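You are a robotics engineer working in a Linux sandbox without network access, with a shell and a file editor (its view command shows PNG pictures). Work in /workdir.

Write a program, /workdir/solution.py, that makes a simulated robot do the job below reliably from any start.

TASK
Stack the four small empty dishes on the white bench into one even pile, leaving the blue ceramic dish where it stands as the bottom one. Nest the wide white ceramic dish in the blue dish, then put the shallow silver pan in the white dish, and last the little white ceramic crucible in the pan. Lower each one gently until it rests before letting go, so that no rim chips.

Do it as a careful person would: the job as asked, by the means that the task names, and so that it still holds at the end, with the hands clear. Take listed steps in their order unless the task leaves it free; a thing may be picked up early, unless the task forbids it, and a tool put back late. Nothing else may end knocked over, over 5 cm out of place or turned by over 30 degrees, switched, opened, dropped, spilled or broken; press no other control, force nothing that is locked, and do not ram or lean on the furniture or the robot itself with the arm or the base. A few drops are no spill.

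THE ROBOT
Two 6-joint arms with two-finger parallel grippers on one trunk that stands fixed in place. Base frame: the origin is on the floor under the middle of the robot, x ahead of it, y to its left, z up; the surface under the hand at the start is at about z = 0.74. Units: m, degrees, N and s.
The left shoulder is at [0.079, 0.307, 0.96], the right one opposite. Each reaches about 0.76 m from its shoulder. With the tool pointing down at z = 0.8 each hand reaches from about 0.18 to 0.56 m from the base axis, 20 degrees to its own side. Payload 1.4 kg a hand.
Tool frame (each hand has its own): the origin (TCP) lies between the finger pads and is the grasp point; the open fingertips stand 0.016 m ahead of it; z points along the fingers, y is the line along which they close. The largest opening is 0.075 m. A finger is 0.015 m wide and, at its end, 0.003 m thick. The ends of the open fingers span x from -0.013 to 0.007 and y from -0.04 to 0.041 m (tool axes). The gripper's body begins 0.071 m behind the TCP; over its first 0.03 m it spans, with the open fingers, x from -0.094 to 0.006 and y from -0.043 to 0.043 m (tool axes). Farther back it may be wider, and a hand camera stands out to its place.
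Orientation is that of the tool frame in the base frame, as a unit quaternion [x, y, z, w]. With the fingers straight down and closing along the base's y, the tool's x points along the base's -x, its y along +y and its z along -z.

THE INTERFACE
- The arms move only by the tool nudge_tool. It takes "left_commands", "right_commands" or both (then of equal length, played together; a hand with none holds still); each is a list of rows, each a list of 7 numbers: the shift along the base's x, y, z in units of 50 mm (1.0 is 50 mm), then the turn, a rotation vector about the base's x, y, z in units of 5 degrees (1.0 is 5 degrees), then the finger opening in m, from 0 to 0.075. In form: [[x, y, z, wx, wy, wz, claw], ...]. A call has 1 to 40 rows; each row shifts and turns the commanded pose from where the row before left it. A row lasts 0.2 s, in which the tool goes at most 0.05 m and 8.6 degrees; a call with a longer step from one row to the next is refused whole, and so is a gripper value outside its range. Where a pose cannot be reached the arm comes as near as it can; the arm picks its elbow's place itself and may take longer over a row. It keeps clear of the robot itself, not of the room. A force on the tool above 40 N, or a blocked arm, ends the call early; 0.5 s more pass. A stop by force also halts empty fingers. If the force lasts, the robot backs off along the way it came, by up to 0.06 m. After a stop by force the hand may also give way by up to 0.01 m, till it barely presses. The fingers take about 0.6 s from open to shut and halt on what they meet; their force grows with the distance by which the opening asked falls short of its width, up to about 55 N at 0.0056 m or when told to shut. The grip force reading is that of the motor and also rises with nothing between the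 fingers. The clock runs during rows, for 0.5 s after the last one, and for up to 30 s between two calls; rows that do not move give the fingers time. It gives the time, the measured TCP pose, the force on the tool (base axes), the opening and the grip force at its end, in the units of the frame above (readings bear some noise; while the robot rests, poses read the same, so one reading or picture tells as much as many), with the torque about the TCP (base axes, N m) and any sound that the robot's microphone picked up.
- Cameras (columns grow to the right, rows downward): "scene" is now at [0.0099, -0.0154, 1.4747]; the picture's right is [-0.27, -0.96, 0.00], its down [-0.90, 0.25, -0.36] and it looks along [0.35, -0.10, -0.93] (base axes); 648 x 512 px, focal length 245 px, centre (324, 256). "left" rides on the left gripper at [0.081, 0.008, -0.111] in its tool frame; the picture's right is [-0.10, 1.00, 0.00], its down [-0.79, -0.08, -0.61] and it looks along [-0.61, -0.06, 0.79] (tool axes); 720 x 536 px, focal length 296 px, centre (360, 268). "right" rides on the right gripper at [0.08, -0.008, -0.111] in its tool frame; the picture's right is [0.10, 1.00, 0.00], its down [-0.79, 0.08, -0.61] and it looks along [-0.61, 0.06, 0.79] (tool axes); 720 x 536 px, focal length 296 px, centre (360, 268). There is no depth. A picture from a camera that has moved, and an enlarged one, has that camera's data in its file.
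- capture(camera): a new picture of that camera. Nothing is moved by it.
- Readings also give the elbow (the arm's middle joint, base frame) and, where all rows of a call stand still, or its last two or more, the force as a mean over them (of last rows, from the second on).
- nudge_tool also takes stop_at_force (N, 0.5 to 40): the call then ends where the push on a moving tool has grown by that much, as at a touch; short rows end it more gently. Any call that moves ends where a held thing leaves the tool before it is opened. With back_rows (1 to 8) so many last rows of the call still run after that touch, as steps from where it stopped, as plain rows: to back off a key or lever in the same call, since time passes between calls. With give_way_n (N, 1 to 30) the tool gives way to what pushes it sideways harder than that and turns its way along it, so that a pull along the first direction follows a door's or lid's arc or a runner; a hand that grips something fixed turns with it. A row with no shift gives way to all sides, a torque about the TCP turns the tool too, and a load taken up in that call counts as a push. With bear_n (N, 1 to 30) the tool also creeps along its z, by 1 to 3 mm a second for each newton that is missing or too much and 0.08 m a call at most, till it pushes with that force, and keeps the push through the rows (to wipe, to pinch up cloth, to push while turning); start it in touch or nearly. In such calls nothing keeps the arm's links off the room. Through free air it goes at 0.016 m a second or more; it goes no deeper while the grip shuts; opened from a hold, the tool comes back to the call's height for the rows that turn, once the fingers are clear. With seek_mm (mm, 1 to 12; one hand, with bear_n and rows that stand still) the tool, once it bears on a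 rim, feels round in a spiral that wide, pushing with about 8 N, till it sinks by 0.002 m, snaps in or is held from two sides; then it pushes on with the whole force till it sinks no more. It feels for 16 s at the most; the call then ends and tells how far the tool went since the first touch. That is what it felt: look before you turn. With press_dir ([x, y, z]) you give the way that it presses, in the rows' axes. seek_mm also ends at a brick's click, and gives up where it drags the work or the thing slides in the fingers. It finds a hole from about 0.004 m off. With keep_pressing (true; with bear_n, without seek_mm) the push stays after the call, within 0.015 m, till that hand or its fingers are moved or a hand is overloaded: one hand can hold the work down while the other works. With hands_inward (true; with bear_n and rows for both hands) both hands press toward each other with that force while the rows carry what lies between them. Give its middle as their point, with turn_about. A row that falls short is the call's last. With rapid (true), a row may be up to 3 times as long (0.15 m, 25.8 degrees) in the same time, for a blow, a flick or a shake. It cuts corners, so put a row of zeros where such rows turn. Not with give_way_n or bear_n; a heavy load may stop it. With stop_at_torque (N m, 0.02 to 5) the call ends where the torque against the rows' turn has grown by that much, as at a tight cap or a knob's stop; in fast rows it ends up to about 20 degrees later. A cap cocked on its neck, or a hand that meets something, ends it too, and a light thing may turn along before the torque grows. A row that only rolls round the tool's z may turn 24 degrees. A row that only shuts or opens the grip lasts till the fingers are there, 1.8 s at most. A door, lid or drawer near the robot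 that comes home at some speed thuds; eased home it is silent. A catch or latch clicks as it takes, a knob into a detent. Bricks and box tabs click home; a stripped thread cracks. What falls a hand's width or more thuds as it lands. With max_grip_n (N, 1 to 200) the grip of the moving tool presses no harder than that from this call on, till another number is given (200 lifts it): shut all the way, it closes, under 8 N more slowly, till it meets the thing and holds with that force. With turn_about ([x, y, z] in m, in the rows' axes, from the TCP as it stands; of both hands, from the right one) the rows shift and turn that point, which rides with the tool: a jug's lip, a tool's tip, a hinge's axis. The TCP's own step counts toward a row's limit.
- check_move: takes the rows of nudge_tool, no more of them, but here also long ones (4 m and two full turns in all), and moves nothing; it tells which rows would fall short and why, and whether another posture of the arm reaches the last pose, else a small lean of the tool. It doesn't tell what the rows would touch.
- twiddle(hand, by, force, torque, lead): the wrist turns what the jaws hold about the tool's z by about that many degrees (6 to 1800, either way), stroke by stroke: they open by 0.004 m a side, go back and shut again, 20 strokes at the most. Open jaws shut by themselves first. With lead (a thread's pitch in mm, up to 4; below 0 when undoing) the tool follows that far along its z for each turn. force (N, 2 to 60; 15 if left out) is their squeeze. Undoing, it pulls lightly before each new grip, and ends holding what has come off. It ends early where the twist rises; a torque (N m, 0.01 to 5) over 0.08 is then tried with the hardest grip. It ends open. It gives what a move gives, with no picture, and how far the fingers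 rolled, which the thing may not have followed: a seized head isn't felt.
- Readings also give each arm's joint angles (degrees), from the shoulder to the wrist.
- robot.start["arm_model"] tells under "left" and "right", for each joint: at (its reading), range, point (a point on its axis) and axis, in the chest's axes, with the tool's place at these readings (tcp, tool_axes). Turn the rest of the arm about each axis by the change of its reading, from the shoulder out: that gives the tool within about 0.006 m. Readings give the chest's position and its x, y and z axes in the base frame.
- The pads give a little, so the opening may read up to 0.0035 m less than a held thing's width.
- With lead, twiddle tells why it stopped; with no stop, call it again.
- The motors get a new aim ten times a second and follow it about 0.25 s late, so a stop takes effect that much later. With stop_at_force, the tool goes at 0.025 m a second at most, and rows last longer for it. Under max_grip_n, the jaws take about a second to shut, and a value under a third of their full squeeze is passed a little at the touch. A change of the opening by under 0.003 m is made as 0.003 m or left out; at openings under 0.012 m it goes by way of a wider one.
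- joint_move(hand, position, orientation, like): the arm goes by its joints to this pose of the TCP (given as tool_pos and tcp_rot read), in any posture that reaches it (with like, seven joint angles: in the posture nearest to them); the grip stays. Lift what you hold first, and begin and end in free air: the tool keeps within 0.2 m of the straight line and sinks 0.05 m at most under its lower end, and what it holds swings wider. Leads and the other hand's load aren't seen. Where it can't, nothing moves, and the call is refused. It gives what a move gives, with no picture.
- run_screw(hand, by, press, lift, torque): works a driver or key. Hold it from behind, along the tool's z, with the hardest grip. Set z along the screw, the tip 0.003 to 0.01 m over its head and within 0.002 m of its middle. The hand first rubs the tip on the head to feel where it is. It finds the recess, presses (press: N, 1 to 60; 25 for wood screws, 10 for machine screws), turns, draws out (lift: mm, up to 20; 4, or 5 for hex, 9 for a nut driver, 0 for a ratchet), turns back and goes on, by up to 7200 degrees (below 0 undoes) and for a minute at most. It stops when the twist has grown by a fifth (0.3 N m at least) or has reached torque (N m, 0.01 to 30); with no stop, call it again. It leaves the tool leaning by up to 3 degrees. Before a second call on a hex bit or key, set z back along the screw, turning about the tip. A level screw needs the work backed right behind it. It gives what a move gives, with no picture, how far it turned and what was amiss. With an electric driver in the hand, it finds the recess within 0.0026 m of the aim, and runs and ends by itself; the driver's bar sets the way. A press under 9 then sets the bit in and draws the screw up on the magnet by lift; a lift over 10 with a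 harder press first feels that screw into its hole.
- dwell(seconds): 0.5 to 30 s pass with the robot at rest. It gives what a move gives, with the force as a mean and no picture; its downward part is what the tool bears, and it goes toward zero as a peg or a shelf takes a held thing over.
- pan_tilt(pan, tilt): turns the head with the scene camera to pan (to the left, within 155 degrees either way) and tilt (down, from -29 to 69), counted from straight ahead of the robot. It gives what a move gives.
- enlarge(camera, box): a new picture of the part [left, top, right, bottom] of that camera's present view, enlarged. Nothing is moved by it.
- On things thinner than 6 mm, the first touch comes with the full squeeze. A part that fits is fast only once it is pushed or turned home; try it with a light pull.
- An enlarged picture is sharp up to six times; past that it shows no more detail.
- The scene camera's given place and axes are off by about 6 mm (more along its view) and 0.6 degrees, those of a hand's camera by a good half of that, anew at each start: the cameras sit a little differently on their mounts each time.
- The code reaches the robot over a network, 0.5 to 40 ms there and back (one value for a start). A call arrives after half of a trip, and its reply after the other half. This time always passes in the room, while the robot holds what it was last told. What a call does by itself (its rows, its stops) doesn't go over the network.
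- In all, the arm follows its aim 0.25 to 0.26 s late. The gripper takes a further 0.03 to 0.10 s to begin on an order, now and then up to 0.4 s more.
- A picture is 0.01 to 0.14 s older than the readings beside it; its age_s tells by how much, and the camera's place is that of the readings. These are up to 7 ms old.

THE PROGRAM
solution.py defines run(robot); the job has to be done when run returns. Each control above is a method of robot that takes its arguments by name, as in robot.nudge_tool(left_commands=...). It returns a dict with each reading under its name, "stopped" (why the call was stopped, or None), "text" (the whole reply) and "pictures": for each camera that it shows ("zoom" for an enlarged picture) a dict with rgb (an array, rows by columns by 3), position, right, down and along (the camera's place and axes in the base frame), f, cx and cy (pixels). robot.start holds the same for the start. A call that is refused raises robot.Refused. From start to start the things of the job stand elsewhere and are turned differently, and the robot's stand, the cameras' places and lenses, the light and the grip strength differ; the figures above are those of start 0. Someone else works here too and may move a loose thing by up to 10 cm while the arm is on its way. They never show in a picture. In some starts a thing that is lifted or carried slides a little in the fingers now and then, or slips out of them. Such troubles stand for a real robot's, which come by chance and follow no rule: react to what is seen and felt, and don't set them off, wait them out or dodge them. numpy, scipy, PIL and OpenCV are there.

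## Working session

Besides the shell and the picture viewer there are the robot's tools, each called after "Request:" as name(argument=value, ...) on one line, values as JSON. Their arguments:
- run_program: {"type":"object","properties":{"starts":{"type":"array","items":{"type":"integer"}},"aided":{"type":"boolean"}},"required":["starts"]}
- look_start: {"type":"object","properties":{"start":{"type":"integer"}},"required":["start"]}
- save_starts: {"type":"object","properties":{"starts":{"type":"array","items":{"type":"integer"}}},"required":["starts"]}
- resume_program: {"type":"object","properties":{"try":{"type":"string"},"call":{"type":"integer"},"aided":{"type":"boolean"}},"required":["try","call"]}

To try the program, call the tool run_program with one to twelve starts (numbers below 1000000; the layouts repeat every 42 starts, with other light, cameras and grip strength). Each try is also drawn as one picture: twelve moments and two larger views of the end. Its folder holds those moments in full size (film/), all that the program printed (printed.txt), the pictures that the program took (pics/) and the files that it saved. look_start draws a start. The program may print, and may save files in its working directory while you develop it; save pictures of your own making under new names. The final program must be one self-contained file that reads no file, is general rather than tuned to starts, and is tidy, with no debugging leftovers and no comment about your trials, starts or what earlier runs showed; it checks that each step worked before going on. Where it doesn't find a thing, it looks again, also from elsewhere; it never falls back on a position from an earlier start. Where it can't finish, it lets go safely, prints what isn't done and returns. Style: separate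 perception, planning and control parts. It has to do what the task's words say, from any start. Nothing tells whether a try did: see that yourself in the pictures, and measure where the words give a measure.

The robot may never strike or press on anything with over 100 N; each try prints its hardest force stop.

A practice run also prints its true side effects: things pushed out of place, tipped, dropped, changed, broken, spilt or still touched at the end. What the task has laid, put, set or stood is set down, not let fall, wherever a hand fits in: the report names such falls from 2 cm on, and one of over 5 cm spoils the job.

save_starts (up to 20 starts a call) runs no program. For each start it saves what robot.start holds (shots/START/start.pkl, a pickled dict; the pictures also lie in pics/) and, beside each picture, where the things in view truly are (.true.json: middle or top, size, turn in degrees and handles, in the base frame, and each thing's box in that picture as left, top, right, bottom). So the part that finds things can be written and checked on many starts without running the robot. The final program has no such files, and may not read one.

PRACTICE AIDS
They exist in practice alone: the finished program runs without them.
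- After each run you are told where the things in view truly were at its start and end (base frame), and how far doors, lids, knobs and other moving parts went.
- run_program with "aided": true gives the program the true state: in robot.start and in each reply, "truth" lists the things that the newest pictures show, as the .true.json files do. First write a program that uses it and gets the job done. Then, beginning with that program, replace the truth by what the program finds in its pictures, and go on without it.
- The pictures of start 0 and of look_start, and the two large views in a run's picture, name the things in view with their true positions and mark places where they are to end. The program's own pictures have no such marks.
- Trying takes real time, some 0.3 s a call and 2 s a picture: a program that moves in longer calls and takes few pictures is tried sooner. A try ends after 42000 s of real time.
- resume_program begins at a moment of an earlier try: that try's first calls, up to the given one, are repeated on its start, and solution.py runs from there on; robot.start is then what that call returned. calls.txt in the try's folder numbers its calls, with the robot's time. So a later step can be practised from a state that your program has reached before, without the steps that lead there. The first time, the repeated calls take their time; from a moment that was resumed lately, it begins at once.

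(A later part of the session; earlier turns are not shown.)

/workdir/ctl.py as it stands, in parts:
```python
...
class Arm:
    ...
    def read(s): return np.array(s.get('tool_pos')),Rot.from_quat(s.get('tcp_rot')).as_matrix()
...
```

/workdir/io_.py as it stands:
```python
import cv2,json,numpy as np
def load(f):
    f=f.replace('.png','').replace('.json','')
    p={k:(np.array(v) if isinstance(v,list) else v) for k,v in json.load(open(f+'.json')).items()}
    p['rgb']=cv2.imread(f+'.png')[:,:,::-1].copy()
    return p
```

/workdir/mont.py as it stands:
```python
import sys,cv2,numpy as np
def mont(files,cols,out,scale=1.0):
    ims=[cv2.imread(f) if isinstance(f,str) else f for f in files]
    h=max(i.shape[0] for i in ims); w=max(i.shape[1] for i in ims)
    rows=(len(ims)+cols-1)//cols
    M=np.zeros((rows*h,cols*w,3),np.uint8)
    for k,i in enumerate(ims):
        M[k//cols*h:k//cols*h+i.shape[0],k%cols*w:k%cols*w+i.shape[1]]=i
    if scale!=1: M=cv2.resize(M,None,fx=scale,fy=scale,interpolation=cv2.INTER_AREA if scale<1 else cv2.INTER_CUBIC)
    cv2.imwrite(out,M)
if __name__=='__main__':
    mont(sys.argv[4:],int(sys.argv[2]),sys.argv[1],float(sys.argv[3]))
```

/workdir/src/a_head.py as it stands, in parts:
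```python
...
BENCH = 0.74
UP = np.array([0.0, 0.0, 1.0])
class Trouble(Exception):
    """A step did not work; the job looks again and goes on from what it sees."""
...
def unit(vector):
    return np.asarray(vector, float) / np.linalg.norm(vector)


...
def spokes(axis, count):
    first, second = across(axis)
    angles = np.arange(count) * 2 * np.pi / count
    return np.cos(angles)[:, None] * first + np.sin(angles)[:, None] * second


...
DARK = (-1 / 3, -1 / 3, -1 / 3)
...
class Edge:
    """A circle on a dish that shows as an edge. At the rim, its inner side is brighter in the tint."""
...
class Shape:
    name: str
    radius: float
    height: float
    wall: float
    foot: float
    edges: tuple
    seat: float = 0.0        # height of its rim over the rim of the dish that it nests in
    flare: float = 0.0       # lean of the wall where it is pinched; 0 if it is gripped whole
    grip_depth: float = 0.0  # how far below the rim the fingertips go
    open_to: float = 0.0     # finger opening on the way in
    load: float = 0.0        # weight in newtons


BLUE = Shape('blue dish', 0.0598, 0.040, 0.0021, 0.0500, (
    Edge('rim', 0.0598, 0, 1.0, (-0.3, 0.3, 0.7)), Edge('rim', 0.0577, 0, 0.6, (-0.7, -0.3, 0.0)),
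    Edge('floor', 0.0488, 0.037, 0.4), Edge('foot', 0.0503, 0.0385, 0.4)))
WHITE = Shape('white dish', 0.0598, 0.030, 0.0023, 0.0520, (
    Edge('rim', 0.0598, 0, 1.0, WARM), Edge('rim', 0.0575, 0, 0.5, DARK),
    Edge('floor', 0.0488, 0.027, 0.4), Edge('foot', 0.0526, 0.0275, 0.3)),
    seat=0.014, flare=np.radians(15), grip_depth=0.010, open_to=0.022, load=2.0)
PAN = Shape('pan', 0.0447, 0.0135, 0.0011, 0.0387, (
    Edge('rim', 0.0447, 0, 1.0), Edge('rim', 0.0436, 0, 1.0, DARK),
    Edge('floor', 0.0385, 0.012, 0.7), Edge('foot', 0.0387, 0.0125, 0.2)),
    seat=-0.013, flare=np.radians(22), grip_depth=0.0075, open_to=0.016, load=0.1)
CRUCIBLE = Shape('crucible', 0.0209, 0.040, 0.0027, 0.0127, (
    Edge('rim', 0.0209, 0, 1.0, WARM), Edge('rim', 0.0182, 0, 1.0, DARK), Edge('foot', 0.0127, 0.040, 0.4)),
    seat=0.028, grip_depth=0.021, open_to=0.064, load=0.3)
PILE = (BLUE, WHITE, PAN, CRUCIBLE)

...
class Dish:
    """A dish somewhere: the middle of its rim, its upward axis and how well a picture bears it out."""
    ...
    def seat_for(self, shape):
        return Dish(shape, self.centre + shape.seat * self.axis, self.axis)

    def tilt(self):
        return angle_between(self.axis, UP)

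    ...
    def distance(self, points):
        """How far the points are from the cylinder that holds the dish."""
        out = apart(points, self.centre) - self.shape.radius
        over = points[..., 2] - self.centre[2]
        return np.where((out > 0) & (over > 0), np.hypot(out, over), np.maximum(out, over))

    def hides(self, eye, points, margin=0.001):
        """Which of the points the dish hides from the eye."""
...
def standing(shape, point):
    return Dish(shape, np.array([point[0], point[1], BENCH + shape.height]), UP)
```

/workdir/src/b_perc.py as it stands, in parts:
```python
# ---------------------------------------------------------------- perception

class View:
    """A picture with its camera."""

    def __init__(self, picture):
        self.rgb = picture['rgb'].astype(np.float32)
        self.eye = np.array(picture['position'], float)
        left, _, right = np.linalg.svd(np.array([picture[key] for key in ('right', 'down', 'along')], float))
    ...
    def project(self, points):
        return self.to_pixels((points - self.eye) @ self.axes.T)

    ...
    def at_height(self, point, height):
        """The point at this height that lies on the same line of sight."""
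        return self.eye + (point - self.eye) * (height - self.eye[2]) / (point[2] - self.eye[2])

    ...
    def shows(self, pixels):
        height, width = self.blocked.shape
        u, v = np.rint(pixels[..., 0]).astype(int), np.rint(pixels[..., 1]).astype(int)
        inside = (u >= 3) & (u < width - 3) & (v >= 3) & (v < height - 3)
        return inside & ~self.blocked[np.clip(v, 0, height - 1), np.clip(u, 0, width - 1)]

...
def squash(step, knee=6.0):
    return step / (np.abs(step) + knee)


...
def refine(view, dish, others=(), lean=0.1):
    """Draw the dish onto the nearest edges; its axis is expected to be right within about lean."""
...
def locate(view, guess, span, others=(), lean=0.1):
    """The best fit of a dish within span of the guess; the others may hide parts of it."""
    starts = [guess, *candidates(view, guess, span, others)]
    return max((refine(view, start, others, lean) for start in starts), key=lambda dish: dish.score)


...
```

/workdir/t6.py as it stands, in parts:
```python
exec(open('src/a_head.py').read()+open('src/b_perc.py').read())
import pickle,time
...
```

View /workdir/start0/pics/000_scene.png

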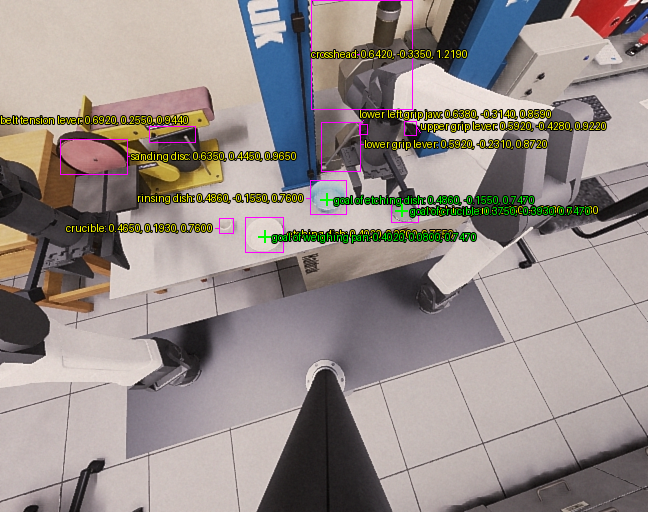

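```bash
cd /workdir; ls runs/008_start21 runs/008_start21/pics runs/007_start1 runs/007_start1/pics | head -150; cat runs/008_start21/printed.txt | cut -c1-220; cat per.py | grep -n "def draw" -A14
```

```text
runs/007_start1:
calls.txt
film
film.png
log.pkl
pics
printed.txt
solution.py

runs/007_start1/pics:
000_left.json
000_left.png
000_right.json
000_right.png
000_scene.json
000_scene.png
004_scene.json
004_scene.png
005_zoom.json
005_zoom.png
006_zoom.json
006_zoom.png
007_zoom.json
007_zoom.png
011_left.json
011_left.png
012_zoom.json
012_zoom.png
014_left.json
014_left.png
015_zoom.json
015_zoom.png
023_right.json
023_right.png
024_zoom.json
024_zoom.png
026_right.json
026_right.png
027_zoom.json
027_zoom.png
035_right.json
035_right.png
036_zoom.json
036_zoom.png
038_right.json
038_right.png
039_zoom.json
039_zoom.png
046_left.json
046_left.png
047_zoom.json
047_zoom.png
049_left.json
049_left.png
050_zoom.json
050_zoom.png

runs/008_start21:
calls.txt
f019_mask.png
f022_w1.png
f024_w2.png
f028_w3.png
f031_closed.png
f034_lift.png
f037_lift2.png
f040_carry.png
f041_b1.png
f047_above.png
f048_b2.png
f051_h0.03.png
f054_h0.022.png
f057_h0.018.png
f060_h0.015.png
f063_h0.012.png
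f066_h0.009.png
f069_h0.006.png
f072_h0.003.png
f075_open.png
film
film.png
pics
printed.txt
solution.py

runs/008_start21/pics:
000_left.json
000_left.png
000_right.json
000_right.png
000_scene.json
000_scene.png
004_scene.json
004_scene.png
007_zoom.json
007_zoom.png
009_zoom.json
009_zoom.png
012_zoom.json
012_zoom.png
014_zoom.json
014_zoom.png
016_zoom.json
016_zoom.png
018_zoom.json
018_zoom.png
021_zoom.json
021_zoom.png
025_zoom.json
025_zoom.png
027_zoom.json
027_zoom.png
032_zoom.json
032_zoom.png
033_right.json
033_right.png
035_zoom.json
035_zoom.png
036_right.json
036_right.png
038_zoom.json
038_zoom.png
039_right.json
039_right.png
042_zoom.json
042_zoom.png
043_right.json
043_right.png
045_zoom.json
045_zoom.png
046_zoom.json
046_zoom.png
053_zoom.json
053_zoom.png
054_zoom.json
054_zoom.png
055_right.json
055_right.png
058_zoom.json
058_zoom.png
059_right.json
059_right.png
061_zoom.json
061_zoom.png
062_right.json
062_right.png
064_zoom.json
064_zoom.png
065_right.json
065_right.png
cal 0.075 0.0749 [ 7.7  2.6 13.5] 0.34 sep 540.64
cal fail 0.05
cal 0.02 0.0201 [ 8.8  2.3 11.4] 0.11 sep 160.7
cal 0.012 0.0122 [ 9.2  2.3 10.7] 0.06 sep 105.33
cal 0.02 0.0201 [ 8.7  2.3 11.5] 0.14 sep 160.62
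cal fail 0.05
cal fail 0.075
22 look w1 0.64 [489.4  25.5 769.2] [-0.7  0.   0. ] level [-0.7  0.   0. ]
   settle [-1.4 -0.7 -0.9] [ 0.2 -0.2 -0.4]
24 look w2 0.61 [488.8  27.3 769.2] [ 0.1  0.  -0. ] level [-0.6  0.1  0. ]
   settle [-1.4 -1.2 -1.5] [-0.5  0.4  0.2]
   settle [1.6 0.9 0.5] [-0.1 -0.2  0.3]
   settle [0.8 0.5 0.2] [-0.1 -0.2  0.3]
28 look w3 0.60 [489.5  27.2 770.1] [-0.   0.1  0. ] level [-0.6  0.2  0. ]
miss in tool [0.5 0.1 0.8]
TRUTH [([0.494, 0.019, 0.755], 0, [0.74, 0.771]), ([0.469, -0.165, 0.76], 0, [0.74, 0.781])]
H [ 0.2 55.7 23.4] [-0.1 18. ]
31 held closed 0.60 tool [-7.5 55.3 20.3] axis [-1.3 14.9] world [492.1  19.  773. ] [-2.3 -2.3] w 0.003 59.8 F [4.4, 2.0, 1.2]
TRUTH [([0.497, 0.011, 0.758], 3, [0.739, 0.778]), ([0.469, -0.165, 0.76], 0, [0.74, 0.781])]
34 held lift 0.58 tool [-7.3 55.4 20.3] axis [-1.3 14.9] world [482.3  13.3 779.7] [-0.2 -0.7] w 0.003 59.1 F [0.6, -0.3, -4.3]
TRUTH [([0.486, 0.005, 0.764], 1, [0.748, 0.781]), ([0.469, -0.165, 0.76], 0, [0.74, 0.781])]
37 held lift2 0.60 tool [-7.4 55.1 20.1] axis [-1.3 15. ] world [490.1  21.7 843.1] [-1.8 -2.4] w 0.003 58.9 F [2.2, -0.9, -6.5]
TRUTH [([0.494, 0.014, 0.827], 3, [0.808, 0.846]), ([0.469, -0.165, 0.76], 0, [0.74, 0.781])]
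40 held carry 0.60 tool [-7.8 55.6 20.9] axis [-1.2 14.9] world [ 396.3 -177.7  842.2] [1.7 0.8] w 0.003 58.4 F [3.3, 2.2, -2.5]
41 look b1 0.68 [ 467.3 -155.5  777.3] [ 0.4 -0.3  0. ] level [-0.2 -0.1  0. ]
   settle [-5.5 -1.7 -6.1] [-0.6  2.2 -0. ]
   settle [ 0.1 -0.4  1.6] [ 0.1 -0.2 -0.1]
   settle [1.1 0.6 2.1] [ 0.2 -0.6  0.1]
   settle [-2.2 -0.1 -1.7] [-0.1  0.2  0.2]
   settle [-1.2 -0.1 -0.6] [-0.1  0.3  0.2]
47 held above 0.62 tool [-8.2 55.5 20.7] axis [-1.2 14.9] world [ 466.  -155.7  816.5] [0.3 0. ] w 0.003 59.0 F [-2.2, 0.1, -1.0]
48 look b2 0.63 [ 467.3 -158.7  777.9] [-0.1  0.   0. ] level [-0.3 -0.1  0. ]
TRUTH [([0.467, -0.161, 0.804], 0, [0.788, 0.82]), ([0.469, -0.165, 0.76], 0, [0.74, 0.781])]
hgt 0.03 [ 0.8 -1.5  1. ]
51 held h0.03 0.65 tool [-7.3 55.4 20.7] axis [-1.3 14.8] world [ 468.  -159.9  808.9] [-0.   0.1] w 0.003 58.9 F [-0.6, 0.5, 0.8]
TRUTH [([0.469, -0.165, 0.797], 0, [0.781, 0.812]), ([0.469, -0.165, 0.76], 0, [0.74, 0.781])]
hgt 0.022 [-1.3  0.4 -1.7]
54 held h0.022 0.63 tool [-7.6 55.2 20.4] axis [-1.3 14.9] world [ 465.5 -157.6  798.2] [0.3 0.2] w 0.003 58.6 F [-1.7, -0.4, 0.0]
TRUTH [([0.467, -0.165, 0.786], 0, [0.77, 0.802]), ([0.469, -0.165, 0.76], 0, [0.74, 0.781])]
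hgt 0.018 [ 0.7 -0.4 -0.2]
57 held h0.018 0.63 tool [-7.5 55.3 20.6] axis [-1.2 14.9] world [ 467.7 -158.5  795.8] [-0.   0.2] w 0.003 58.9 F [-0.3, 0.1, -0.1]
TRUTH [([0.469, -0.164, 0.784], 0, [0.768, 0.799]), ([0.469, -0.165, 0.76], 0, [0.74, 0.781])]
hgt 0.015 [ 0.2  0.1 -0.3]
60 held h0.015 0.63 tool [-8.1 55.4 20.6] axis [-1.3 14.9] world [ 467.4 -158.5  792.7] [0.  0.2] w 0.003 59.2 F [0.6, -0.6, 0.6]
TRUTH [([0.469, -0.164, 0.78], 0, [0.765, 0.796]), ([0.469, -0.165, 0.76], 0, [0.74, 0.781])]
hgt 0.012 [ 0.5 -1.1  1.9]
63 held h0.012 0.64 tool [-7.3 55.4 20.7] axis [-1.2 14.9] world [ 467.6 -158.9  791.8] [0.  0.2] w 0.003 59.1 F [1.8, -0.1, 2.6]
TRUTH [([0.469, -0.165, 0.779], 0, [0.764, 0.795]), ([0.469, -0.165, 0.76], 0, [0.74, 0.781])]
hgt 0.009 [-0.3  0.9  4.7]
66 held h0.009 0.63 tool [-7.9 55.9 21.4] axis [-1.  14.9] world [ 467.6 -157.3  791.1] [-0.1  0.2] w 0.003 58.9 F [2.0, -1.0, 6.6]
TRUTH [([0.469, -0.165, 0.779], 0, [0.764, 0.795]), ([0.469, -0.165, 0.76], 0, [0.74, 0.781])]
hgt 0.006 [ 0.4 -1.   7. ]
69 held h0.006 0.62 tool [-7.5 55.5 20.5] axis [-1.3 15. ] world [ 467.6 -159.1  791.2] [ 0. -0.] w 0.003 59.5 F [-3.1, -0.2, 7.5]
TRUTH [([0.469, -0.164, 0.779], 0, [0.764, 0.795]), ([0.469, -0.165, 0.76], 0, [0.74, 0.781])]
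hgt 0.003 [-0.2  0.8 10.1]
72 held h0.003 0.63 tool [-7.6 55.5 20.8] axis [-1.2 14.9] world [ 467.1 -157.2  790.9] [-0. -0.] w 0.003 58.9 F [-1.9, -1.8, 9.6]
TRUTH [([0.469, -0.164, 0.779], 0, [0.764, 0.795]), ([0.469, -0.165, 0.76], 0, [0.74, 0.781])]
75 held open 0.65 tool [-9.  52.8 22.2] axis [-1.4 16.7] world [ 469.8 -157.5  790.6] [ 0.8 -0.2] w 0.008 0.8 F [-2.2, -1.0, 6.9]
TRUTH [([0.472, -0.164, 0.779], 1, [0.762, 0.796]), ([0.472, -0.164, 0.76], 0, [0.74, 0.781])]
TRUTH [([0.472, -0.164, 0.779], 1, [0.762, 0.796]), ([0.472, -0.164, 0.76], 0, [0.74, 0.781])]
TRUTH [([0.472, -0.164, 0.779], 1, [0.762, 0.796]), ([0.472, -0.164, 0.76], 0, [0.74, 0.781])]
203:def draw(view, dishes, img=None):
204-    img = view.rgb.astype(np.uint8)[:, :, ::-1].copy() if img is None else img
205-    img[view.blocked] = img[view.blocked] // 2 + np.uint8([0, 40, 60])
206-    for d in dishes:
207-        for e, col in zip(d.shape.edges, [(0, 0, 255), (0, 160, 0), (255, 0, 255), (0, 140, 255)]):
208-            _, uv, _, seen = outline(view, d, e, [o for o in dishes if o is not d], 72)
209-            for p in uv[seen & view.clear(uv)]:
210-                cv2.circle(img, tuple(np.rint(p * 16).astype(int)), 18, col, -1, cv2.LINE_AA, 4)
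211-    return img
212-
213-TIP = np.array([0.0068, 0.0, 0.015])
214-TIP_GAP = 0.0026
215-FINGER = (((0.017, 0.0, 0.008, 0.003), (-0.012, -0.020, 0.008, 0.009)),
216-          ((-0.012, -0.020, 0.008, 0.009), (-0.067, -0.06, 0.010, 0.022)))
217-
```

```bash
cd /workdir; cat reach.py tab.py; python3 - <<'E'
import pickle,json
s=pickle.load(open('shots/0/start.pkl','rb'))
print(s.keys()); print(s['arm_model']['right']); print(s['text'][:1500])
print(open('shots/0/pics/000_scene.true.json').read()[:3000])
E
```

```text
from kin import *
import json,pickle
np.set_printoptions(precision=0,suppress=True,linewidth=200)
for s in range(42):
    d=pickle.load(open(f'shots/{s}/start.pkl','rb'))
    T={}
    for c in ['scene','left','right']:
        for t in json.load(open(f'shots/{s}/pics/000_{c}.true.json'))['things']: T[t['name']]=t
    K={h:Kin(d['arm_model'][h],np.array(d['chest position'])) for h in['left','right']}
    def best(h,c,R,z,side):
        b=(-1,0)
        sh=K[h].pt[0]; a0=np.arctan2(c[1]-sh[1],c[0]-sh[0])
        for da in np.radians([-40,-20,0,20]):
            if R>0.03:
                Rm,u=rimR(a0+da*-side,np.radians(18),side); p=np.array([c[0],c[1],z])-u*R
            else:
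                Rm,u=bodyR(a0,np.radians(side)); p=np.array([c[0],c[1],z])
            m=[]
            for dz in(0,0.07):
                q,ok=K[h].ik(p+[0,0,dz],Rm); m.append(K[h].margin(q).min() if ok else -1)
            b=max(b,(min(m),np.degrees(da)))
            if R<0.03: break
        return b[0]
    B=T['rinsing dish']['centre']
    line=f'{s:2d} '
    for n,R,z0,z1,sides in[('etching dish',.062,.778,.8,(1,-1)),('weighing pan',.047,.762,.785,(1,-1)),('crucible',0,.77,.795,(25,40))]:
        c=T[n]['centre']
        line+=n[:4]+' '+' '.join(f"{h[0]}{sd:+d}:{min(best(h,c,R,z0,sd),best(h,B,R,z1,sd)):3.0f}" for h in K for sd in sides)+' | '
    ref=T.get('crosshead') 
    print(line, ref and ref['centre'][:2])
import json,pickle,glob,os
for s in range(44):
    if not os.path.exists(f'shots/{s}'): continue
    d=pickle.load(open(f'shots/{s}/start.pkl','rb'))
    T={}
    for c in ['scene','left','right']:
        for t in json.load(open(f'shots/{s}/pics/000_{c}.true.json'))['things']: T[t['name']]=t
    line=f'{s:2d} '
    for n in ['rinsing dish','etching dish','weighing pan','crucible']:
        t=T.get(n)
        line+= (f"{n[:4]} {t['centre'][0]:.3f} {t['centre'][1]:+.3f} s{t['size'][0]:.3f},{t['size'][2]:.3f} z{t['foot_top_z'][0]:.3f}| " if t else f'{n} ??? |')
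    line+=f" L{d['left_tool_pos']} R{d['right_tool_pos']} {d['head pan, tilt']}"
    print(line)
    o=[(n,t['centre']) for n,t in T.items() if n in('lower grip lever','sanding disc')]
    print('      ',o, [n for n in T if n not in ['rinsing dish','etching dish','weighing pan','crucible','lower grip lever','sanding disc','upper left grip jaw','upper right grip jaw','upper grip lever','lower left grip jaw','lower right grip jaw','belt sander power switch','crosshead','belt tension lever']])
dict_keys(['stopped', 'text', 't', 'left_tool_pos', 'left_tcp_rot', 'left_ft_force', 'left_ft_torque', 'left_width', 'left_grip_force', 'left_joint angles', 'left_elbow', 'right_tool_pos', 'right_tcp_rot', 'right_ft_force', 'right_ft_torque', 'right_width', 'right_grip_force', 'right_joint angles', 'right_elbow', 'chest position', 'chest axes', 'head pan, tilt', 'pictures', 'arm_model'])
{'at': [13.5, 9.66, 0.0, 95.94, 74.38, 89.67, 13.54], 'range': [[-148.0, 173.0], [-88.0, 118.0], [0.0, 0.0], [2.0, 175.0], [-88.0, 88.0], [2.0, 178.0], [-118.0, 118.0]], 'point': [[0.06, -0.3, -0.0409], [0.0794, -0.2953, 0.0], [0.0794, -0.2953, 0.0], [0.1225, -0.285, 0.2603], [0.3677, -0.2261, 0.2522], [0.4061, -0.2169, 0.1782], [0.3677, -0.2259, 0.1429]], 'axis': [[0.0, 0.0, 1.0], [-0.2335, 0.9724, 0.0], [0.0, 0.0, 0.0], [-0.2335, 0.9724, 0.0], [-0.2335, 0.9724, 0.0], [-0.9724, -0.2335, -0.0004], [-0.001, 0.0057, -1.0]], 'slides': [False, False, False, False, False, False, False], 'tcp': [0.3235, -0.2251, 0.0119], 'tool_axes': [[-1.0, 0.0005, 0.001], [0.0006, 1.0, 0.0057], [-0.001, 0.0057, -1.0]]}
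t: 0.0
left_tool_pos: [0.2977, 0.4037, 0.9691]
left_tcp_rot: [-0.001, 1.0, 0.004, -0.003]
left_ft_force: [-0.1, 0.4, -0.2]
left_ft_torque: [0.06, 0.02, 0.0]
left_width: 0.075
left_grip_force: 0.0
left_joint angles: [-19.9, 6.3, 0.0, 100.5, 73.4, 90.6, -19.7]
left_elbow: [0.1059, 0.3171, 1.222]
right_tool_pos: [0.3235, -0.2251, 0.972]
right_tcp_rot: [0.0, 1.0, 0.003, -0.001]
right_ft_force: [0.8, 0.0, 0.2]
right_ft_torque: [0.02, 0.01, 0.01]
right_width: 0.075
right_grip_force: 0.1
right_joint angles: [13.5, 9.7, 0.0, 95.9, 74.4, 89.7, 13.5]
right_elbow: [0.123, -0.2852, 1.2199]
chest position: [-0.0002, 0.0001, 0.9598]
chest axes: [[1.0, 0.0, 0.0], [0.0, 1.0, 0.0], [0.0, 0.0, 1.0]]
head pan, tilt: [-15.4, 68.8]
{"time_s": 0.0, "things": [{"name": "etching dish", "centre": [0.402, 0.08, 0.755], "size": [0.12, 0.117, 0.031], "yaw": 170.0, "tilt": 0, "foot_top_z": [0.74, 0.771], "box": [245, 217, 283, 252]}, {"name": "rinsing dish", "centre": [0.486, -0.155, 0.76], "size": [0.12, 0.117, 0.041], "yaw": -118.0, "tilt": 0, "foot_top_z": [0.74, 0.781], "box": [310, 180, 346, 214]}, {"name": "weighing pan", "centre": [0.375, -0.393, 0.748], "size": [0.09, 0.09, 0.015], "yaw": -153.0, "tilt": 0, "foot_top_z": [0.74, 0.755], "box": [391, 199, 418, 222]}, {"name": "crucible", "centre": [0.465, 0.193, 0.76], "size": [0.042, 0.042, 0.04], "yaw": 143.0, "tilt": 0, "foot_top_z": [0.74, 0.78], "box": [219, 218, 233, 233]}, {"name": "lower grip lever", "centre": [0.592, -0.231, 0.872], "handles": [[0.592, -0.263, 0.919]], "moves": "turns", "axis": [0.0, -1.0, 0.0], "pivot": [0.592, -0.169, 0.785], "now": 0.0, "shut_open": [0.0, 55.0], "box": [321, 122, 360, 171]}, {"name": "upper left grip jaw", "centre": [0.638, -0.314, 0.995], "moves": "slides", "axis": [0.0, -1.0, 0.0], "now": 0.0, "shut_open":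 [0.0, 0.003]}, {"name": "upper right grip jaw", "centre": [0.638, -0.345, 0.995], "moves": "slides", "axis": [0.0, 1.0, 0.0], "now": 0.0, "shut_open": [0.0, 0.003]}, {"name": "sanding disc", "centre": [0.635, 0.445, 0.965], "moves": "turns", "axis": [-1.0, 0.0, 0.0], "pivot": [0.635, 0.445, 0.965], "now": 0.0, "shut_open": [0.0, 360.0], "box": [60, 139, 127, 174]}, {"name": "upper grip lever", "centre": [0.592, -0.428, 0.922], "handles": [[0.592, -0.467, 0.875]], "moves": "turns", "axis": [0.0, 1.0, 0.0], "pivot": [0.592, -0.354, 1.01], "now": 0.0, "shut_open": [0.0, 55.0], "box": [404, 121, 416, 135]}, {"name": "lower left grip jaw", "centre": [0.638, -0.314, 0.859], "moves": "slides", "axis": [0.0, -1.0, 0.0], "now": 0.0, "shut_open": [0.0, 0.003], "box": [359, 124, 367, 134]}, {"name": "belt sander power switch", "centre": [0.67, 0.445, 0.799], "handles": [[0.665, 0.445, 0.798]], "moves": "turns", "axis": [0.0, 1.0, 0.0], "pivot": [0.675, 0.445, 0.8], "now": -0.0, "shut_open": [0.0, 24.0]}, {"name": "crosshead", "centre": [0.642, -0.335, 1.219], "moves": "slides", "axis": [0.0, 0.0, 1.0], "now": -0.0, "shut_open": [0.0, 0.28], "box": [311, 0, 412, 109]}, {"name": "belt tension lever", "centre": [0.692, 0.255, 0.944], "handles": [[0.694, 0.21, 0.947]], "moves": "turns", "axis": [-1.0, 0.0, 0.0], "pivot": [0.69, 0.31, 0.94], "now": -0.0, "shut_open": [0.0, 40.0], "box": [149, 126, 195, 142]}]}
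```

```bash
cd /workdir; python3 mont.py v/m.png 3 0.62 runs/008_start21/f022_w1.png runs/008_start21/f028_w3.png runs/008_start21/f031_closed.png runs/008_start21/f041_b1.png runs/008_start21/f048_b2.png runs/008_start21/f075_open.png; python3 mont.py v/m2.png 3 0.7 runs/007_start1/pics/004_scene.png runs/007_start1/pics/005_zoom.png runs/007_start1/pics/006_zoom.png runs/007_start1/pics/007_zoom.png runs/007_start2/pics/005_zoom.png runs/007_start2/pics/007_zoom.png; python3 tab.py | grep -v '^   ' | cut -c1-175
```

```text
 0 rins 0.486 -0.155 s0.120,0.041 z0.740| etch 0.402 +0.080 s0.120,0.031 z0.740| weig 0.375 -0.393 s0.090,0.015 z0.740| cruc 0.465 +0.193 s0.042,0.040 z0.740|  L[0.2977, 0.403
 1 rins 0.560 -0.059 s0.120,0.041 z0.740| etch 0.551 +0.149 s0.120,0.031 z0.740| weig 0.483 -0.267 s0.090,0.015 z0.740| cruc 0.411 +0.229 s0.042,0.040 z0.740|  L[0.271, 0.4556
 2 rins 0.527 -0.070 s0.120,0.041 z0.740| etch 0.578 +0.110 s0.120,0.031 z0.740| weig 0.511 -0.269 s0.090,0.015 z0.740| cruc 0.615 +0.252 s0.042,0.040 z0.740|  L[0.274, 0.4504
 3 rins 0.585 -0.040 s0.120,0.041 z0.740| etch 0.498 +0.138 s0.120,0.031 z0.740| weig 0.522 -0.184 s0.090,0.015 z0.740| cruc 0.456 +0.330 s0.042,0.040 z0.740|  L[0.2578, 0.470
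 4 rins 0.580 -0.218 s0.120,0.041 z0.740| etch 0.494 -0.036 s0.120,0.031 z0.740| weig 0.524 -0.500 s0.090,0.015 z0.740| cruc 0.435 +0.142 s0.042,0.040 z0.740|  L[0.3082, 0.374
 5 rins 0.483 -0.101 s0.120,0.041 z0.740| etch 0.574 +0.094 s0.120,0.031 z0.740| weig 0.559 -0.324 s0.090,0.015 z0.740| cruc 0.446 +0.240 s0.042,0.040 z0.740|  L[0.2807, 0.435
 6 rins 0.486 -0.178 s0.120,0.041 z0.740| etch 0.464 +0.025 s0.120,0.031 z0.740| weig 0.367 -0.367 s0.090,0.015 z0.740| cruc 0.519 +0.158 s0.042,0.040 z0.740|  L[0.3005, 0.398
 7 rins 0.553 -0.147 s0.120,0.041 z0.740| etch 0.543 +0.028 s0.120,0.031 z0.740| weig 0.420 -0.301 s0.090,0.015 z0.740| cruc 0.566 +0.230 s0.042,0.040 z0.740|  L[0.3205, 0.097
 8 rins 0.586 -0.269 s0.120,0.041 z0.740| etch 0.544 -0.044 s0.120,0.031 z0.740| weig 0.489 -0.516 s0.090,0.015 z0.740| cruc 0.444 +0.117 s0.042,0.040 z0.740|  L[0.3098, 0.367
 9 rins 0.496 -0.131 s0.120,0.041 z0.740| etch 0.590 +0.082 s0.120,0.031 z0.740| weig 0.569 -0.342 s0.090,0.015 z0.740| cruc 0.454 +0.269 s0.042,0.040 z0.740|  L[0.2837, 0.434
10 rins 0.521 -0.249 s0.120,0.041 z0.740| etch 0.495 -0.037 s0.120,0.031 z0.740| weig 0.451 -0.429 s0.090,0.015 z0.740| cruc 0.465 +0.102 s0.042,0.040 z0.740|  L[0.3102, 0.377
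11 rins 0.485 -0.122 s0.120,0.041 z0.740| etch 0.554 +0.094 s0.120,0.031 z0.740| weig 0.558 -0.305 s0.090,0.015 z0.740| cruc 0.535 +0.296 s0.042,0.040 z0.740|  L[0.2778, 0.440
12 rins 0.435 -0.263 s0.120,0.041 z0.740| etch 0.533 -0.018 s0.120,0.031 z0.740| weig 0.433 -0.461 s0.090,0.015 z0.740| cruc 0.494 +0.220 s0.042,0.040 z0.740|  L[0.3073, 0.380
13 rins 0.560 -0.272 s0.120,0.041 z0.740| etch 0.548 -0.074 s0.120,0.031 z0.740| weig 0.541 -0.504 s0.090,0.015 z0.740| cruc 0.575 +0.116 s0.042,0.040 z0.740|  L[0.3084, 0.37,
14 rins 0.552 +0.035 s0.120,0.041 z0.740| etch 0.461 +0.237 s0.120,0.031 z0.740| weig 0.540 -0.151 s0.090,0.015 z0.740| cruc 0.484 +0.414 s0.042,0.040 z0.740|  L[0.3286, 0.217
15 rins 0.557 -0.248 s0.120,0.041 z0.740| etch 0.507 -0.066 s0.120,0.031 z0.740| weig 0.490 -0.443 s0.090,0.015 z0.740| cruc 0.478 +0.104 s0.042,0.040 z0.740|  L[0.3104, 0.374
16 rins 0.505 -0.267 s0.120,0.041 z0.740| etch 0.379 -0.098 s0.120,0.031 z0.740| weig 0.441 -0.510 s0.090,0.015 z0.740| cruc 0.478 +0.044 s0.042,0.040 z0.740|  L[0.2719, -0.00
17 rins 0.502 +0.015 s0.120,0.041 z0.740| etch 0.571 +0.196 s0.120,0.031 z0.740| weig 0.624 -0.149 s0.090,0.015 z0.740| cruc 0.580 +0.369 s0.042,0.040 z0.740|  L[0.2431, 0.484
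18 rins 0.536 -0.034 s0.120,0.041 z0.740| etch 0.583 +0.145 s0.120,0.031 z0.740| weig 0.569 -0.177 s0.090,0.015 z0.740| cruc 0.585 +0.269 s0.042,0.040 z0.740|  L[0.2576, 0.468
19 rins 0.530 +0.040 s0.120,0.041 z0.740| etch 0.548 +0.207 s0.120,0.031 z0.740| weig 0.620 -0.235 s0.090,0.015 z0.740| cruc 0.533 +0.310 s0.042,0.040 z0.740|  L[0.2538, 0.474
20 rins 0.570 -0.287 s0.120,0.041 z0.740| etch 0.508 -0.007 s0.120,0.031 z0.740| weig 0.494 -0.494 s0.090,0.015 z0.740| cruc 0.400 +0.136 s0.042,0.040 z0.740|  L[0.3089, 0.374
21 rins 0.469 -0.165 s0.120,0.041 z0.740| etch 0.494 +0.019 s0.120,0.031 z0.740| weig 0.472 -0.324 s0.090,0.015 z0.740| cruc 0.473 +0.180 s0.042,0.040 z0.740|  L[0.2946, 0.413
22 rins 0.386 -0.289 s0.120,0.041 z0.740| etch 0.501 +0.050 s0.120,0.031 z0.740| weig 0.428 -0.454 s0.090,0.015 z0.740| cruc 0.497 +0.193 s0.042,0.040 z0.740|  L[0.3056, 0.386
23 rins 0.538 -0.232 s0.120,0.041 z0.740| etch 0.591 -0.047 s0.120,0.031 z0.740| weig 0.545 -0.418 s0.090,0.015 z0.740| cruc 0.468 -0.006 s0.042,0.040 z0.740|  L[0.3053, 0.381
24 rins 0.600 -0.276 s0.120,0.041 z0.740| etch 0.511 -0.081 s0.120,0.031 z0.740| weig 0.552 -0.411 s0.090,0.015 z0.740| cruc 0.573 +0.104 s0.042,0.040 z0.740|  L[0.272, 0.0316
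25 rins 0.605 -0.171 s0.120,0.041 z0.740| etch 0.578 +0.058 s0.120,0.031 z0.740| weig 0.539 -0.350 s0.090,0.015 z0.740| cruc 0.604 +0.189 s0.042,0.040 z0.740|  L[0.2874, 0.422
26 rins 0.523 +0.002 s0.120,0.041 z0.740| etch 0.589 +0.206 s0.120,0.031 z0.740| weig 0.555 -0.208 s0.090,0.015 z0.740| cruc 0.398 +0.339 s0.042,0.040 z0.740|  L[0.2501, 0.480
27 rins 0.598 -0.046 s0.120,0.041 z0.740| etch 0.556 +0.094 s0.120,0.031 z0.740| weig 0.490 -0.255 s0.090,0.015 z0.740| cruc 0.492 +0.244 s0.042,0.040 z0.740|  L[0.2728, 0.449
28 rins 0.505 -0.168 s0.120,0.041 z0.740| etch 0.517 +0.011 s0.120,0.031 z0.740| weig 0.570 -0.322 s0.090,0.015 z0.740| cruc 0.520 +0.167 s0.042,0.040 z0.740|  L[0.2926, 0.415
29 rins 0.604 +0.059 s0.120,0.041 z0.740| etch 0.573 +0.271 s0.120,0.031 z0.740| weig 0.496 -0.088 s0.090,0.015 z0.740| cruc 0.517 +0.464 s0.042,0.040 z0.740|  L[0.2177, 0.508
30 rins 0.576 -0.341 s0.120,0.041 z0.740| etch 0.477 -0.152 s0.120,0.031 z0.740| weig 0.564 -0.515 s0.090,0.015 z0.740| cruc 0.458 -0.034 s0.042,0.040 z0.740|  L[0.2735, -0.00
31 rins 0.535 -0.329 s0.120,0.041 z0.740| etch 0.585 -0.001 s0.120,0.031 z0.740| weig 0.551 -0.605 s0.090,0.015 z0.740| cruc 0.459 -0.012 s0.042,0.040 z0.740|  L[0.3131, 0.357
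32 rins 0.549 -0.225 s0.120,0.041 z0.740| etch 0.509 -0.046 s0.120,0.031 z0.740| weig 0.503 -0.416 s0.090,0.015 z0.740| cruc 0.511 +0.112 s0.042,0.040 z0.740|  L[0.3049, 0.384
33 rins 0.560 +0.053 s0.120,0.041 z0.740| etch 0.517 +0.278 s0.120,0.031 z0.740| weig 0.434 -0.214 s0.090,0.015 z0.740| cruc 0.461 +0.477 s0.042,0.040 z0.740|  L[0.2303, 0.499
34 rins 0.500 +0.151 s0.120,0.041 z0.740| etch 0.507 +0.366 s0.120,0.031 z0.740| weig 0.490 -0.199 s0.090,0.015 z0.740| cruc 0.491 +0.506 s0.042,0.040 z0.740|  L[0.2092, 0.514
35 rins 0.491 -0.046 s0.120,0.041 z0.740| etch 0.503 +0.170 s0.120,0.031 z0.740| weig 0.492 -0.275 s0.090,0.015 z0.740| cruc 0.537 +0.308 s0.042,0.040 z0.740|  L[0.2655, 0.461
36 rins 0.540 -0.001 s0.120,0.041 z0.740| etch 0.433 +0.168 s0.120,0.031 z0.740| weig 0.453 -0.293 s0.090,0.015 z0.740| cruc 0.459 +0.276 s0.042,0.040 z0.740|  L[0.2986, 0.148
37 rins 0.549 -0.154 s0.120,0.041 z0.740| etch 0.554 +0.008 s0.120,0.031 z0.740| weig 0.564 -0.318 s0.090,0.015 z0.740| cruc 0.433 +0.316 s0.042,0.040 z0.740|  L[0.286, 0.4243
38 rins 0.559 -0.194 s0.120,0.041 z0.740| etch 0.447 +0.017 s0.120,0.031 z0.740| weig 0.508 -0.353 s0.090,0.015 z0.740| cruc 0.584 +0.239 s0.042,0.040 z0.740|  L[0.2956, 0.412
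39 rins 0.442 -0.234 s0.120,0.041 z0.740| etch 0.441 +0.010 s0.120,0.031 z0.740| weig 0.580 -0.485 s0.090,0.015 z0.740| cruc 0.589 +0.086 s0.042,0.040 z0.740|  L[0.3082, 0.381
40 rins 0.449 -0.295 s0.120,0.041 z0.740| etch 0.555 -0.081 s0.120,0.031 z0.740| weig 0.579 -0.395 s0.090,0.015 z0.740| cruc 0.478 +0.165 s0.042,0.040 z0.740|  L[0.2709, 0.037
41 rins 0.460 -0.210 s0.120,0.041 z0.740| etch 0.518 -0.019 s0.120,0.031 z0.740| weig 0.440 -0.365 s0.090,0.015 z0.740| cruc 0.527 +0.133 s0.042,0.040 z0.740|  L[0.3011, 0.394
42 rins 0.486 -0.155 s0.120,0.041 z0.740| etch 0.402 +0.080 s0.120,0.031 z0.740| weig 0.375 -0.393 s0.090,0.015 z0.740| cruc 0.465 +0.193 s0.042,0.040 z0.740|  L[0.2976, 0.403
43 rins 0.560 -0.059 s0.120,0.041 z0.740| etch 0.551 +0.149 s0.120,0.031 z0.740| weig 0.483 -0.267 s0.090,0.015 z0.740| cruc 0.411 +0.229 s0.042,0.040 z0.740|  L[0.2707, 0.455
```

View /workdir/v/m.png

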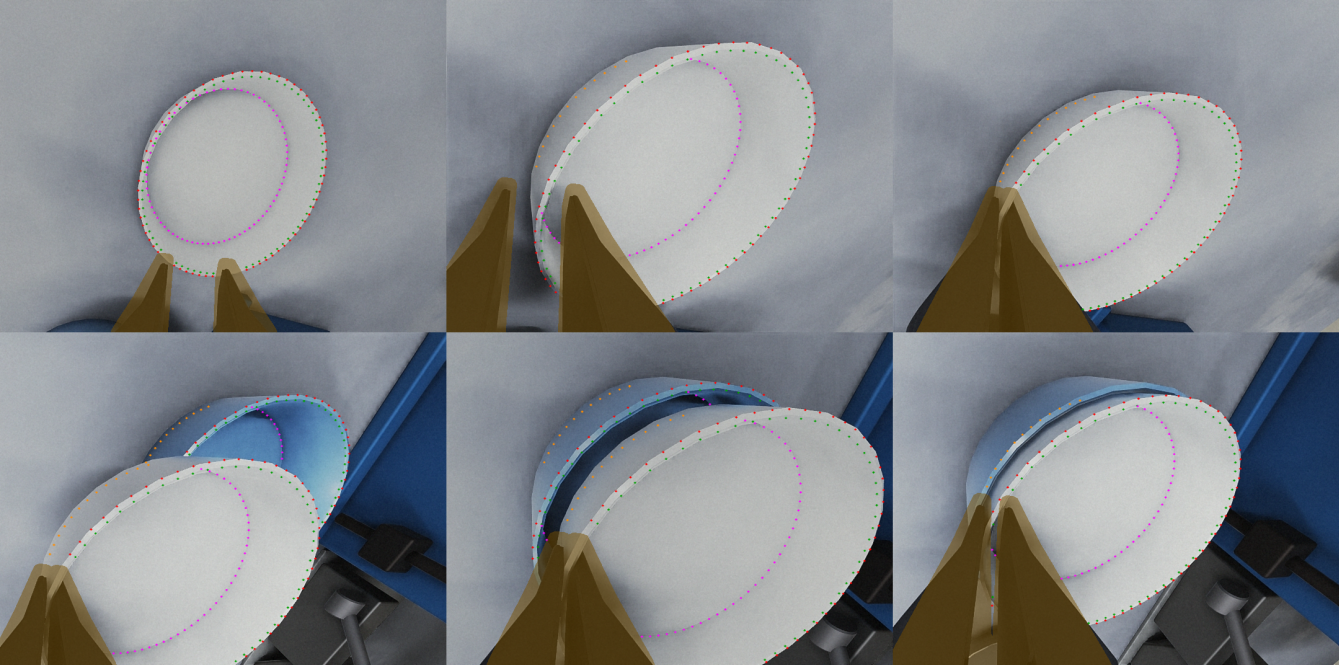

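View /workdir/v/m2.png

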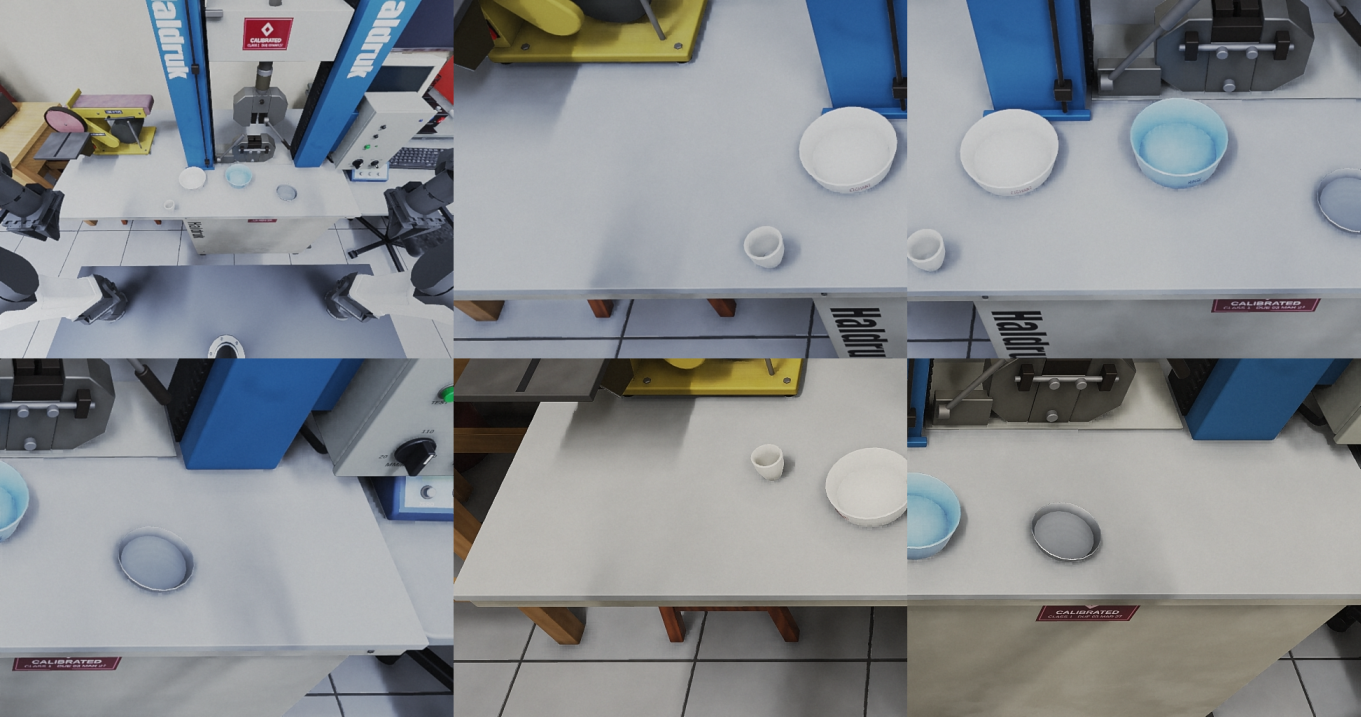

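```bash
cd /workdir; python3 - <<'E'
import re
h=open('src/a_head.py').read()
h=h.replace("""    edges: tuple
    seat: float""","""    edges: tuple
    shade: tuple             # the range of its brightness, as a share of the bench's
    seat: float""")
h=h.replace("Edge('foot', 0.0503, 0.0385, 0.4)))","Edge('foot', 0.0503, 0.0385, 0.4)), (0.6, 1.4))")
h=h.replace("Edge('foot', 0.0526, 0.0275, 0.3)),\n","Edge('foot', 0.0526, 0.0275, 0.3)), (0.6, 1.5),\n")
h=h.replace("Edge('foot', 0.0387, 0.0125, 0.2)),\n","Edge('foot', 0.0387, 0.0125, 0.2)), (0.35, 1.1),\n")
h=h.replace("Edge('rim', 0.0182, 0, 1.0, DARK), Edge('foot', 0.0127, 0.040, 0.4)),\n","Edge('rim', 0.0182, 0, 1.0, DARK),\n    Edge('foot', 0.0127, 0.040, 0.4)), (0.7, 1.4),\n")
open('src/a_head.py','w').write(h)
E
cat > src/c_survey.py <<'E'


def bench_grid(step, height=BENCH):
    """Points over the part of the bench that the arms can reach, as rows (x) by columns (y)."""
    xs, ys = np.meshgrid(np.arange(0.26, 0.78, step), np.arange(-0.8, 0.8, step), indexing='ij')
    return np.stack([xs, ys, np.full_like(xs, height)], -1)


def ring_peaks(view, shape, keep=4, step=0.0015):
    """The places on the whole bench where the picture shows most of a rim of this size."""
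    plane = bench_grid(step, BENCH + shape.height)
    plane = plane[:, view.shows(view.project(plane)).any(0)]
    colours, shown = view.colours(plane), view.shows(view.project(plane))
    total = np.zeros(shown.shape, np.float32)
    for edge in shape.edges[:2]:
        slope_x, slope_y = np.gradient(cv2.GaussianBlur(colours @ np.float32(edge.tint), (0, 0), 0.7))
        for x, y, _ in spokes(UP, 40):
            votes = np.float32(squash(-2.5 * (slope_x * x + slope_y * y)) * shown)
            inward = np.float32([[1, 0, -y * edge.radius / step], [0, 1, -x * edge.radius / step]])
            total += edge.weight * cv2.warpAffine(votes, inward, votes.shape[::-1])
    peaks = np.argwhere(total == ndimage.maximum_filter(total, 9))
    return [Dish(shape, plane[tuple(peak)], UP) for peak in peaks[np.argsort(-total[tuple(peaks.T)])[:keep]]]


def tone(view, points, bench_colour):
    """The brightness and the blueness at these points, against the bench."""
    colour = np.median(view.colours(points[None])[0], 0) / bench_colour
    return colour.mean(), colour[2] / max(colour[0], 1e-3)


def has_its_colour(view, dish, bench_colour):
    rings = np.concatenate([spokes(dish.axis, 24) * share for share in (0.3, 0.6, 0.85)])
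    shade, blueness = tone(view, dish.centre + dish.shape.radius * rings, bench_colour)
    return dish.shape.shade[0] < shade < dish.shape.shade[1] and (blueness > BLUENESS) == (dish.shape is BLUE)


class Survey:
    """What the head camera shows: the even part of the pile, the loose dishes and the open bench."""
    STEP = 0.004

    def __init__(self, wide, close_ups):
        self.wide, self.close_ups = wide, close_ups
        self.grid = bench_grid(self.STEP)
        middle = self.grid[(np.abs(self.grid[..., 0] - 0.48) < 0.06) & (np.abs(self.grid[..., 1]) < 0.4)]
        self.bench_colour = np.median(wide.colours(middle[None])[0], 0)
        self.pile, self.loose, self.room = [], {}, None
        for shape in PILE:
            self._add(shape)

    def dishes(self, but=None):
        return [dish for dish in (*self.pile, *self.loose.values()) if dish.shape is not but]

    def _close_up(self, point):
        return min(self.close_ups, key=lambda view: abs(view.project(point)[0] - view.middle[0]))

    def _on_bench(self, shape):
        """The best fit of a dish that stands on the bench, or None."""
        found = []
        for view in self.close_ups:
            for peak in ring_peaks(view, shape):
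                dish = refine(view, peak, self.dishes(), lean=0.02)
                if dish.score > SURE and has_its_colour(view, dish, self.bench_colour):
                    found.append(replace(dish, centre=view.at_height(dish.centre, BENCH + shape.height), axis=UP))
        return max(found, key=lambda dish: dish.score, default=None)

    def _in_pile(self, shape):
        """The fit of a dish in the top of the pile, or None."""
        seat = self.pile[-1].seat_for(shape)
        view = self._close_up(seat.centre)
        dish = locate(view, seat, 0.012, self.pile[1:])
        if dish.score < SURE or not has_its_colour(view, dish, self.bench_colour):
            return None
        return replace(dish, centre=view.at_height(dish.centre, seat.centre[2]))

    def _blue_under(self, white):
        """The blue dish, if its wall shows under the white dish; else None."""
        view = self._close_up(white.centre)
        blue = standing(BLUE, view.at_height(white.centre, BENCH + BLUE.height + WHITE.seat))
        radial = spokes(UP, 72)
        near = radial[radial @ unit((view.eye - blue.centre) * [1, 1, 0]) > 0.7]
        wall = blue.centre + near * (BLUE.radius + BLUE.foot) / 2 - UP * BLUE.height / 2
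        return blue if tone(view, wall, self.bench_colour)[1] > BLUENESS else None

    def _add(self, shape):
        if shape is BLUE:
            blue = self._on_bench(BLUE)
            white = None if blue else self._on_bench(WHITE)
            blue = self._blue_under(white) if white else blue
            if not blue:
                raise Trouble('the blue dish is not in sight')
            self.pile.append(blue)
            return
        dish = self._in_pile(shape) if self.pile[-1].shape is PILE[PILE.index(shape) - 1] else None
        if dish and dish.tilt() < shape.askew:
            self.pile.append(replace(dish, axis=UP))
        elif dish or (dish := self._on_bench(shape)):
            self.loose[shape] = dish

    def room_at(self, points):
        """How far these points are from the bench's edges and from whatever stands on it besides the dishes."""
        if self.room is None:
            logs = cv2.GaussianBlur(np.log(self.wide.colours(self.grid) + 10), (0, 0), 1.0)
            edges = np.hypot(*np.gradient(logs, axis=(0, 1))).max(-1) > 0.03
            edges |= np.abs(logs - np.log(self.bench_colour + 10)).max(-1) > 0.5
            for dish in self.dishes():
                edges &= ~dish.hides(self.wide.eye, self.grid.reshape(-1, 3), 0.016).reshape(edges.shape)
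            room = ndimage.distance_transform_edt(np.pad(~edges, 1))[1:-1, 1:-1] * self.STEP
            labels, _ = ndimage.label(room > 0.02)
            under_dishes = [labels[self._cell(dish.centre)] for dish in self.dishes()]
            self.room = room * (np.isin(labels, under_dishes) & (labels > 0))
        return self.room[self._cell(points)]

    def _cell(self, points):
        cells = np.rint((points - self.grid[0, 0])[..., :2] / self.STEP).astype(int)
        return tuple(np.clip(cells, 0, np.array(self.grid.shape[:2]) - 1).T)

    def free_spots(self, radius, but=None):
        """Points of the bench with this much clear bench all round, and how much they have."""
        spots = self.grid[::6, ::6].reshape(-1, 3)
        room = np.min([self.room_at(spots), *(dish.distance(spots) for dish in self.dishes(but))], 0)
        return spots[room > radius], room[room > radius]
E
python3 - <<'E'
p='/workdir/src/b_perc.py'; s=open(p).read()
s=s.replace("""# ---------------------------------------------------------------- perception
""","""

# ---------------------------------------------------------------- perception

SURE = 0.42     # the least agreement of a fit that is believed
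BLUENESS = 1.2  # the share of blue to red, against the bench's, from which on a colour counts as blue

""")
open(p,'w').write(s)
p='/workdir/src/a_head.py'; s=open(p).read()
s=s.replace("""    flare: float = 0.0 ""","""    askew: float = 0.0       # from this tilt on it does not sit evenly
    flare: float = 0.0 """)
s=s.replace("seat=0.014, flare","seat=0.014, askew=np.radians(4), flare").replace("seat=-0.013, flare","seat=-0.013, askew=np.radians(6), flare").replace("seat=0.028, grip","seat=0.028, askew=np.radians(12), grip")
open(p,'w').write(s.rstrip()+'\n')
E
cat > t7.py <<'E'
exec(''.join(open(f'src/{f}.py').read() for f in('a_head','b_perc','c_survey')))
import time
from io_ import load
from mont import mont
np.set_printoptions(precision=3,suppress=True,linewidth=200)
ims=[]
for r in ['007_start1','007_start2','007_start5']:
    V=[View(load(f'runs/{r}/pics/{n}')) for n in('004_scene','005_zoom','006_zoom','007_zoom')]
    t=time.time(); S=Survey(V[0],V[1:]); print(r,time.time()-t,S.bench_colour)
    for d in S.dishes(): print('  ',d.shape.name,d.centre,round(d.score,2))
    sp,rm=S.free_spots(.06); im=S.wide.colours(S.grid)[:,:,::-1].astype(np.uint8).copy()
    im[S.room>0.02,1]+=25; im[S.room>0.06,2]+=40
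    for p in sp: im[S._cell(p)]=0
    ims.append(im[::-1,::-1])
mont(ims,1,'v/m.png',2.5)
E
python3 t7.py
```

```text
007_start1 2.5769433975219727 [183.844 186.279 188.47 ]
   blue dish [ 0.554 -0.054  0.78 ] 0.64
   white dish [0.543 0.153 0.77 ] 0.58
   pan [ 0.479 -0.261  0.753] 0.6
   crucible [0.404 0.231 0.78 ] 0.67
007_start2 2.5906217098236084 [191.464 189.982 185.655]
   blue dish [ 0.531 -0.067  0.78 ] 0.7
   white dish [0.582 0.113 0.77 ] 0.57
   pan [ 0.516 -0.266  0.753] 0.64
   crucible [0.619 0.255 0.78 ] 0.65
007_start5 2.408957004547119 [198.028 197.104 200.047]
   blue dish [ 0.478 -0.102  0.78 ] 0.66
   white dish [0.57  0.093 0.77 ] 0.55
   pan [ 0.553 -0.325  0.753] 0.57
   crucible [0.443 0.24  0.78 ] 0.64
```

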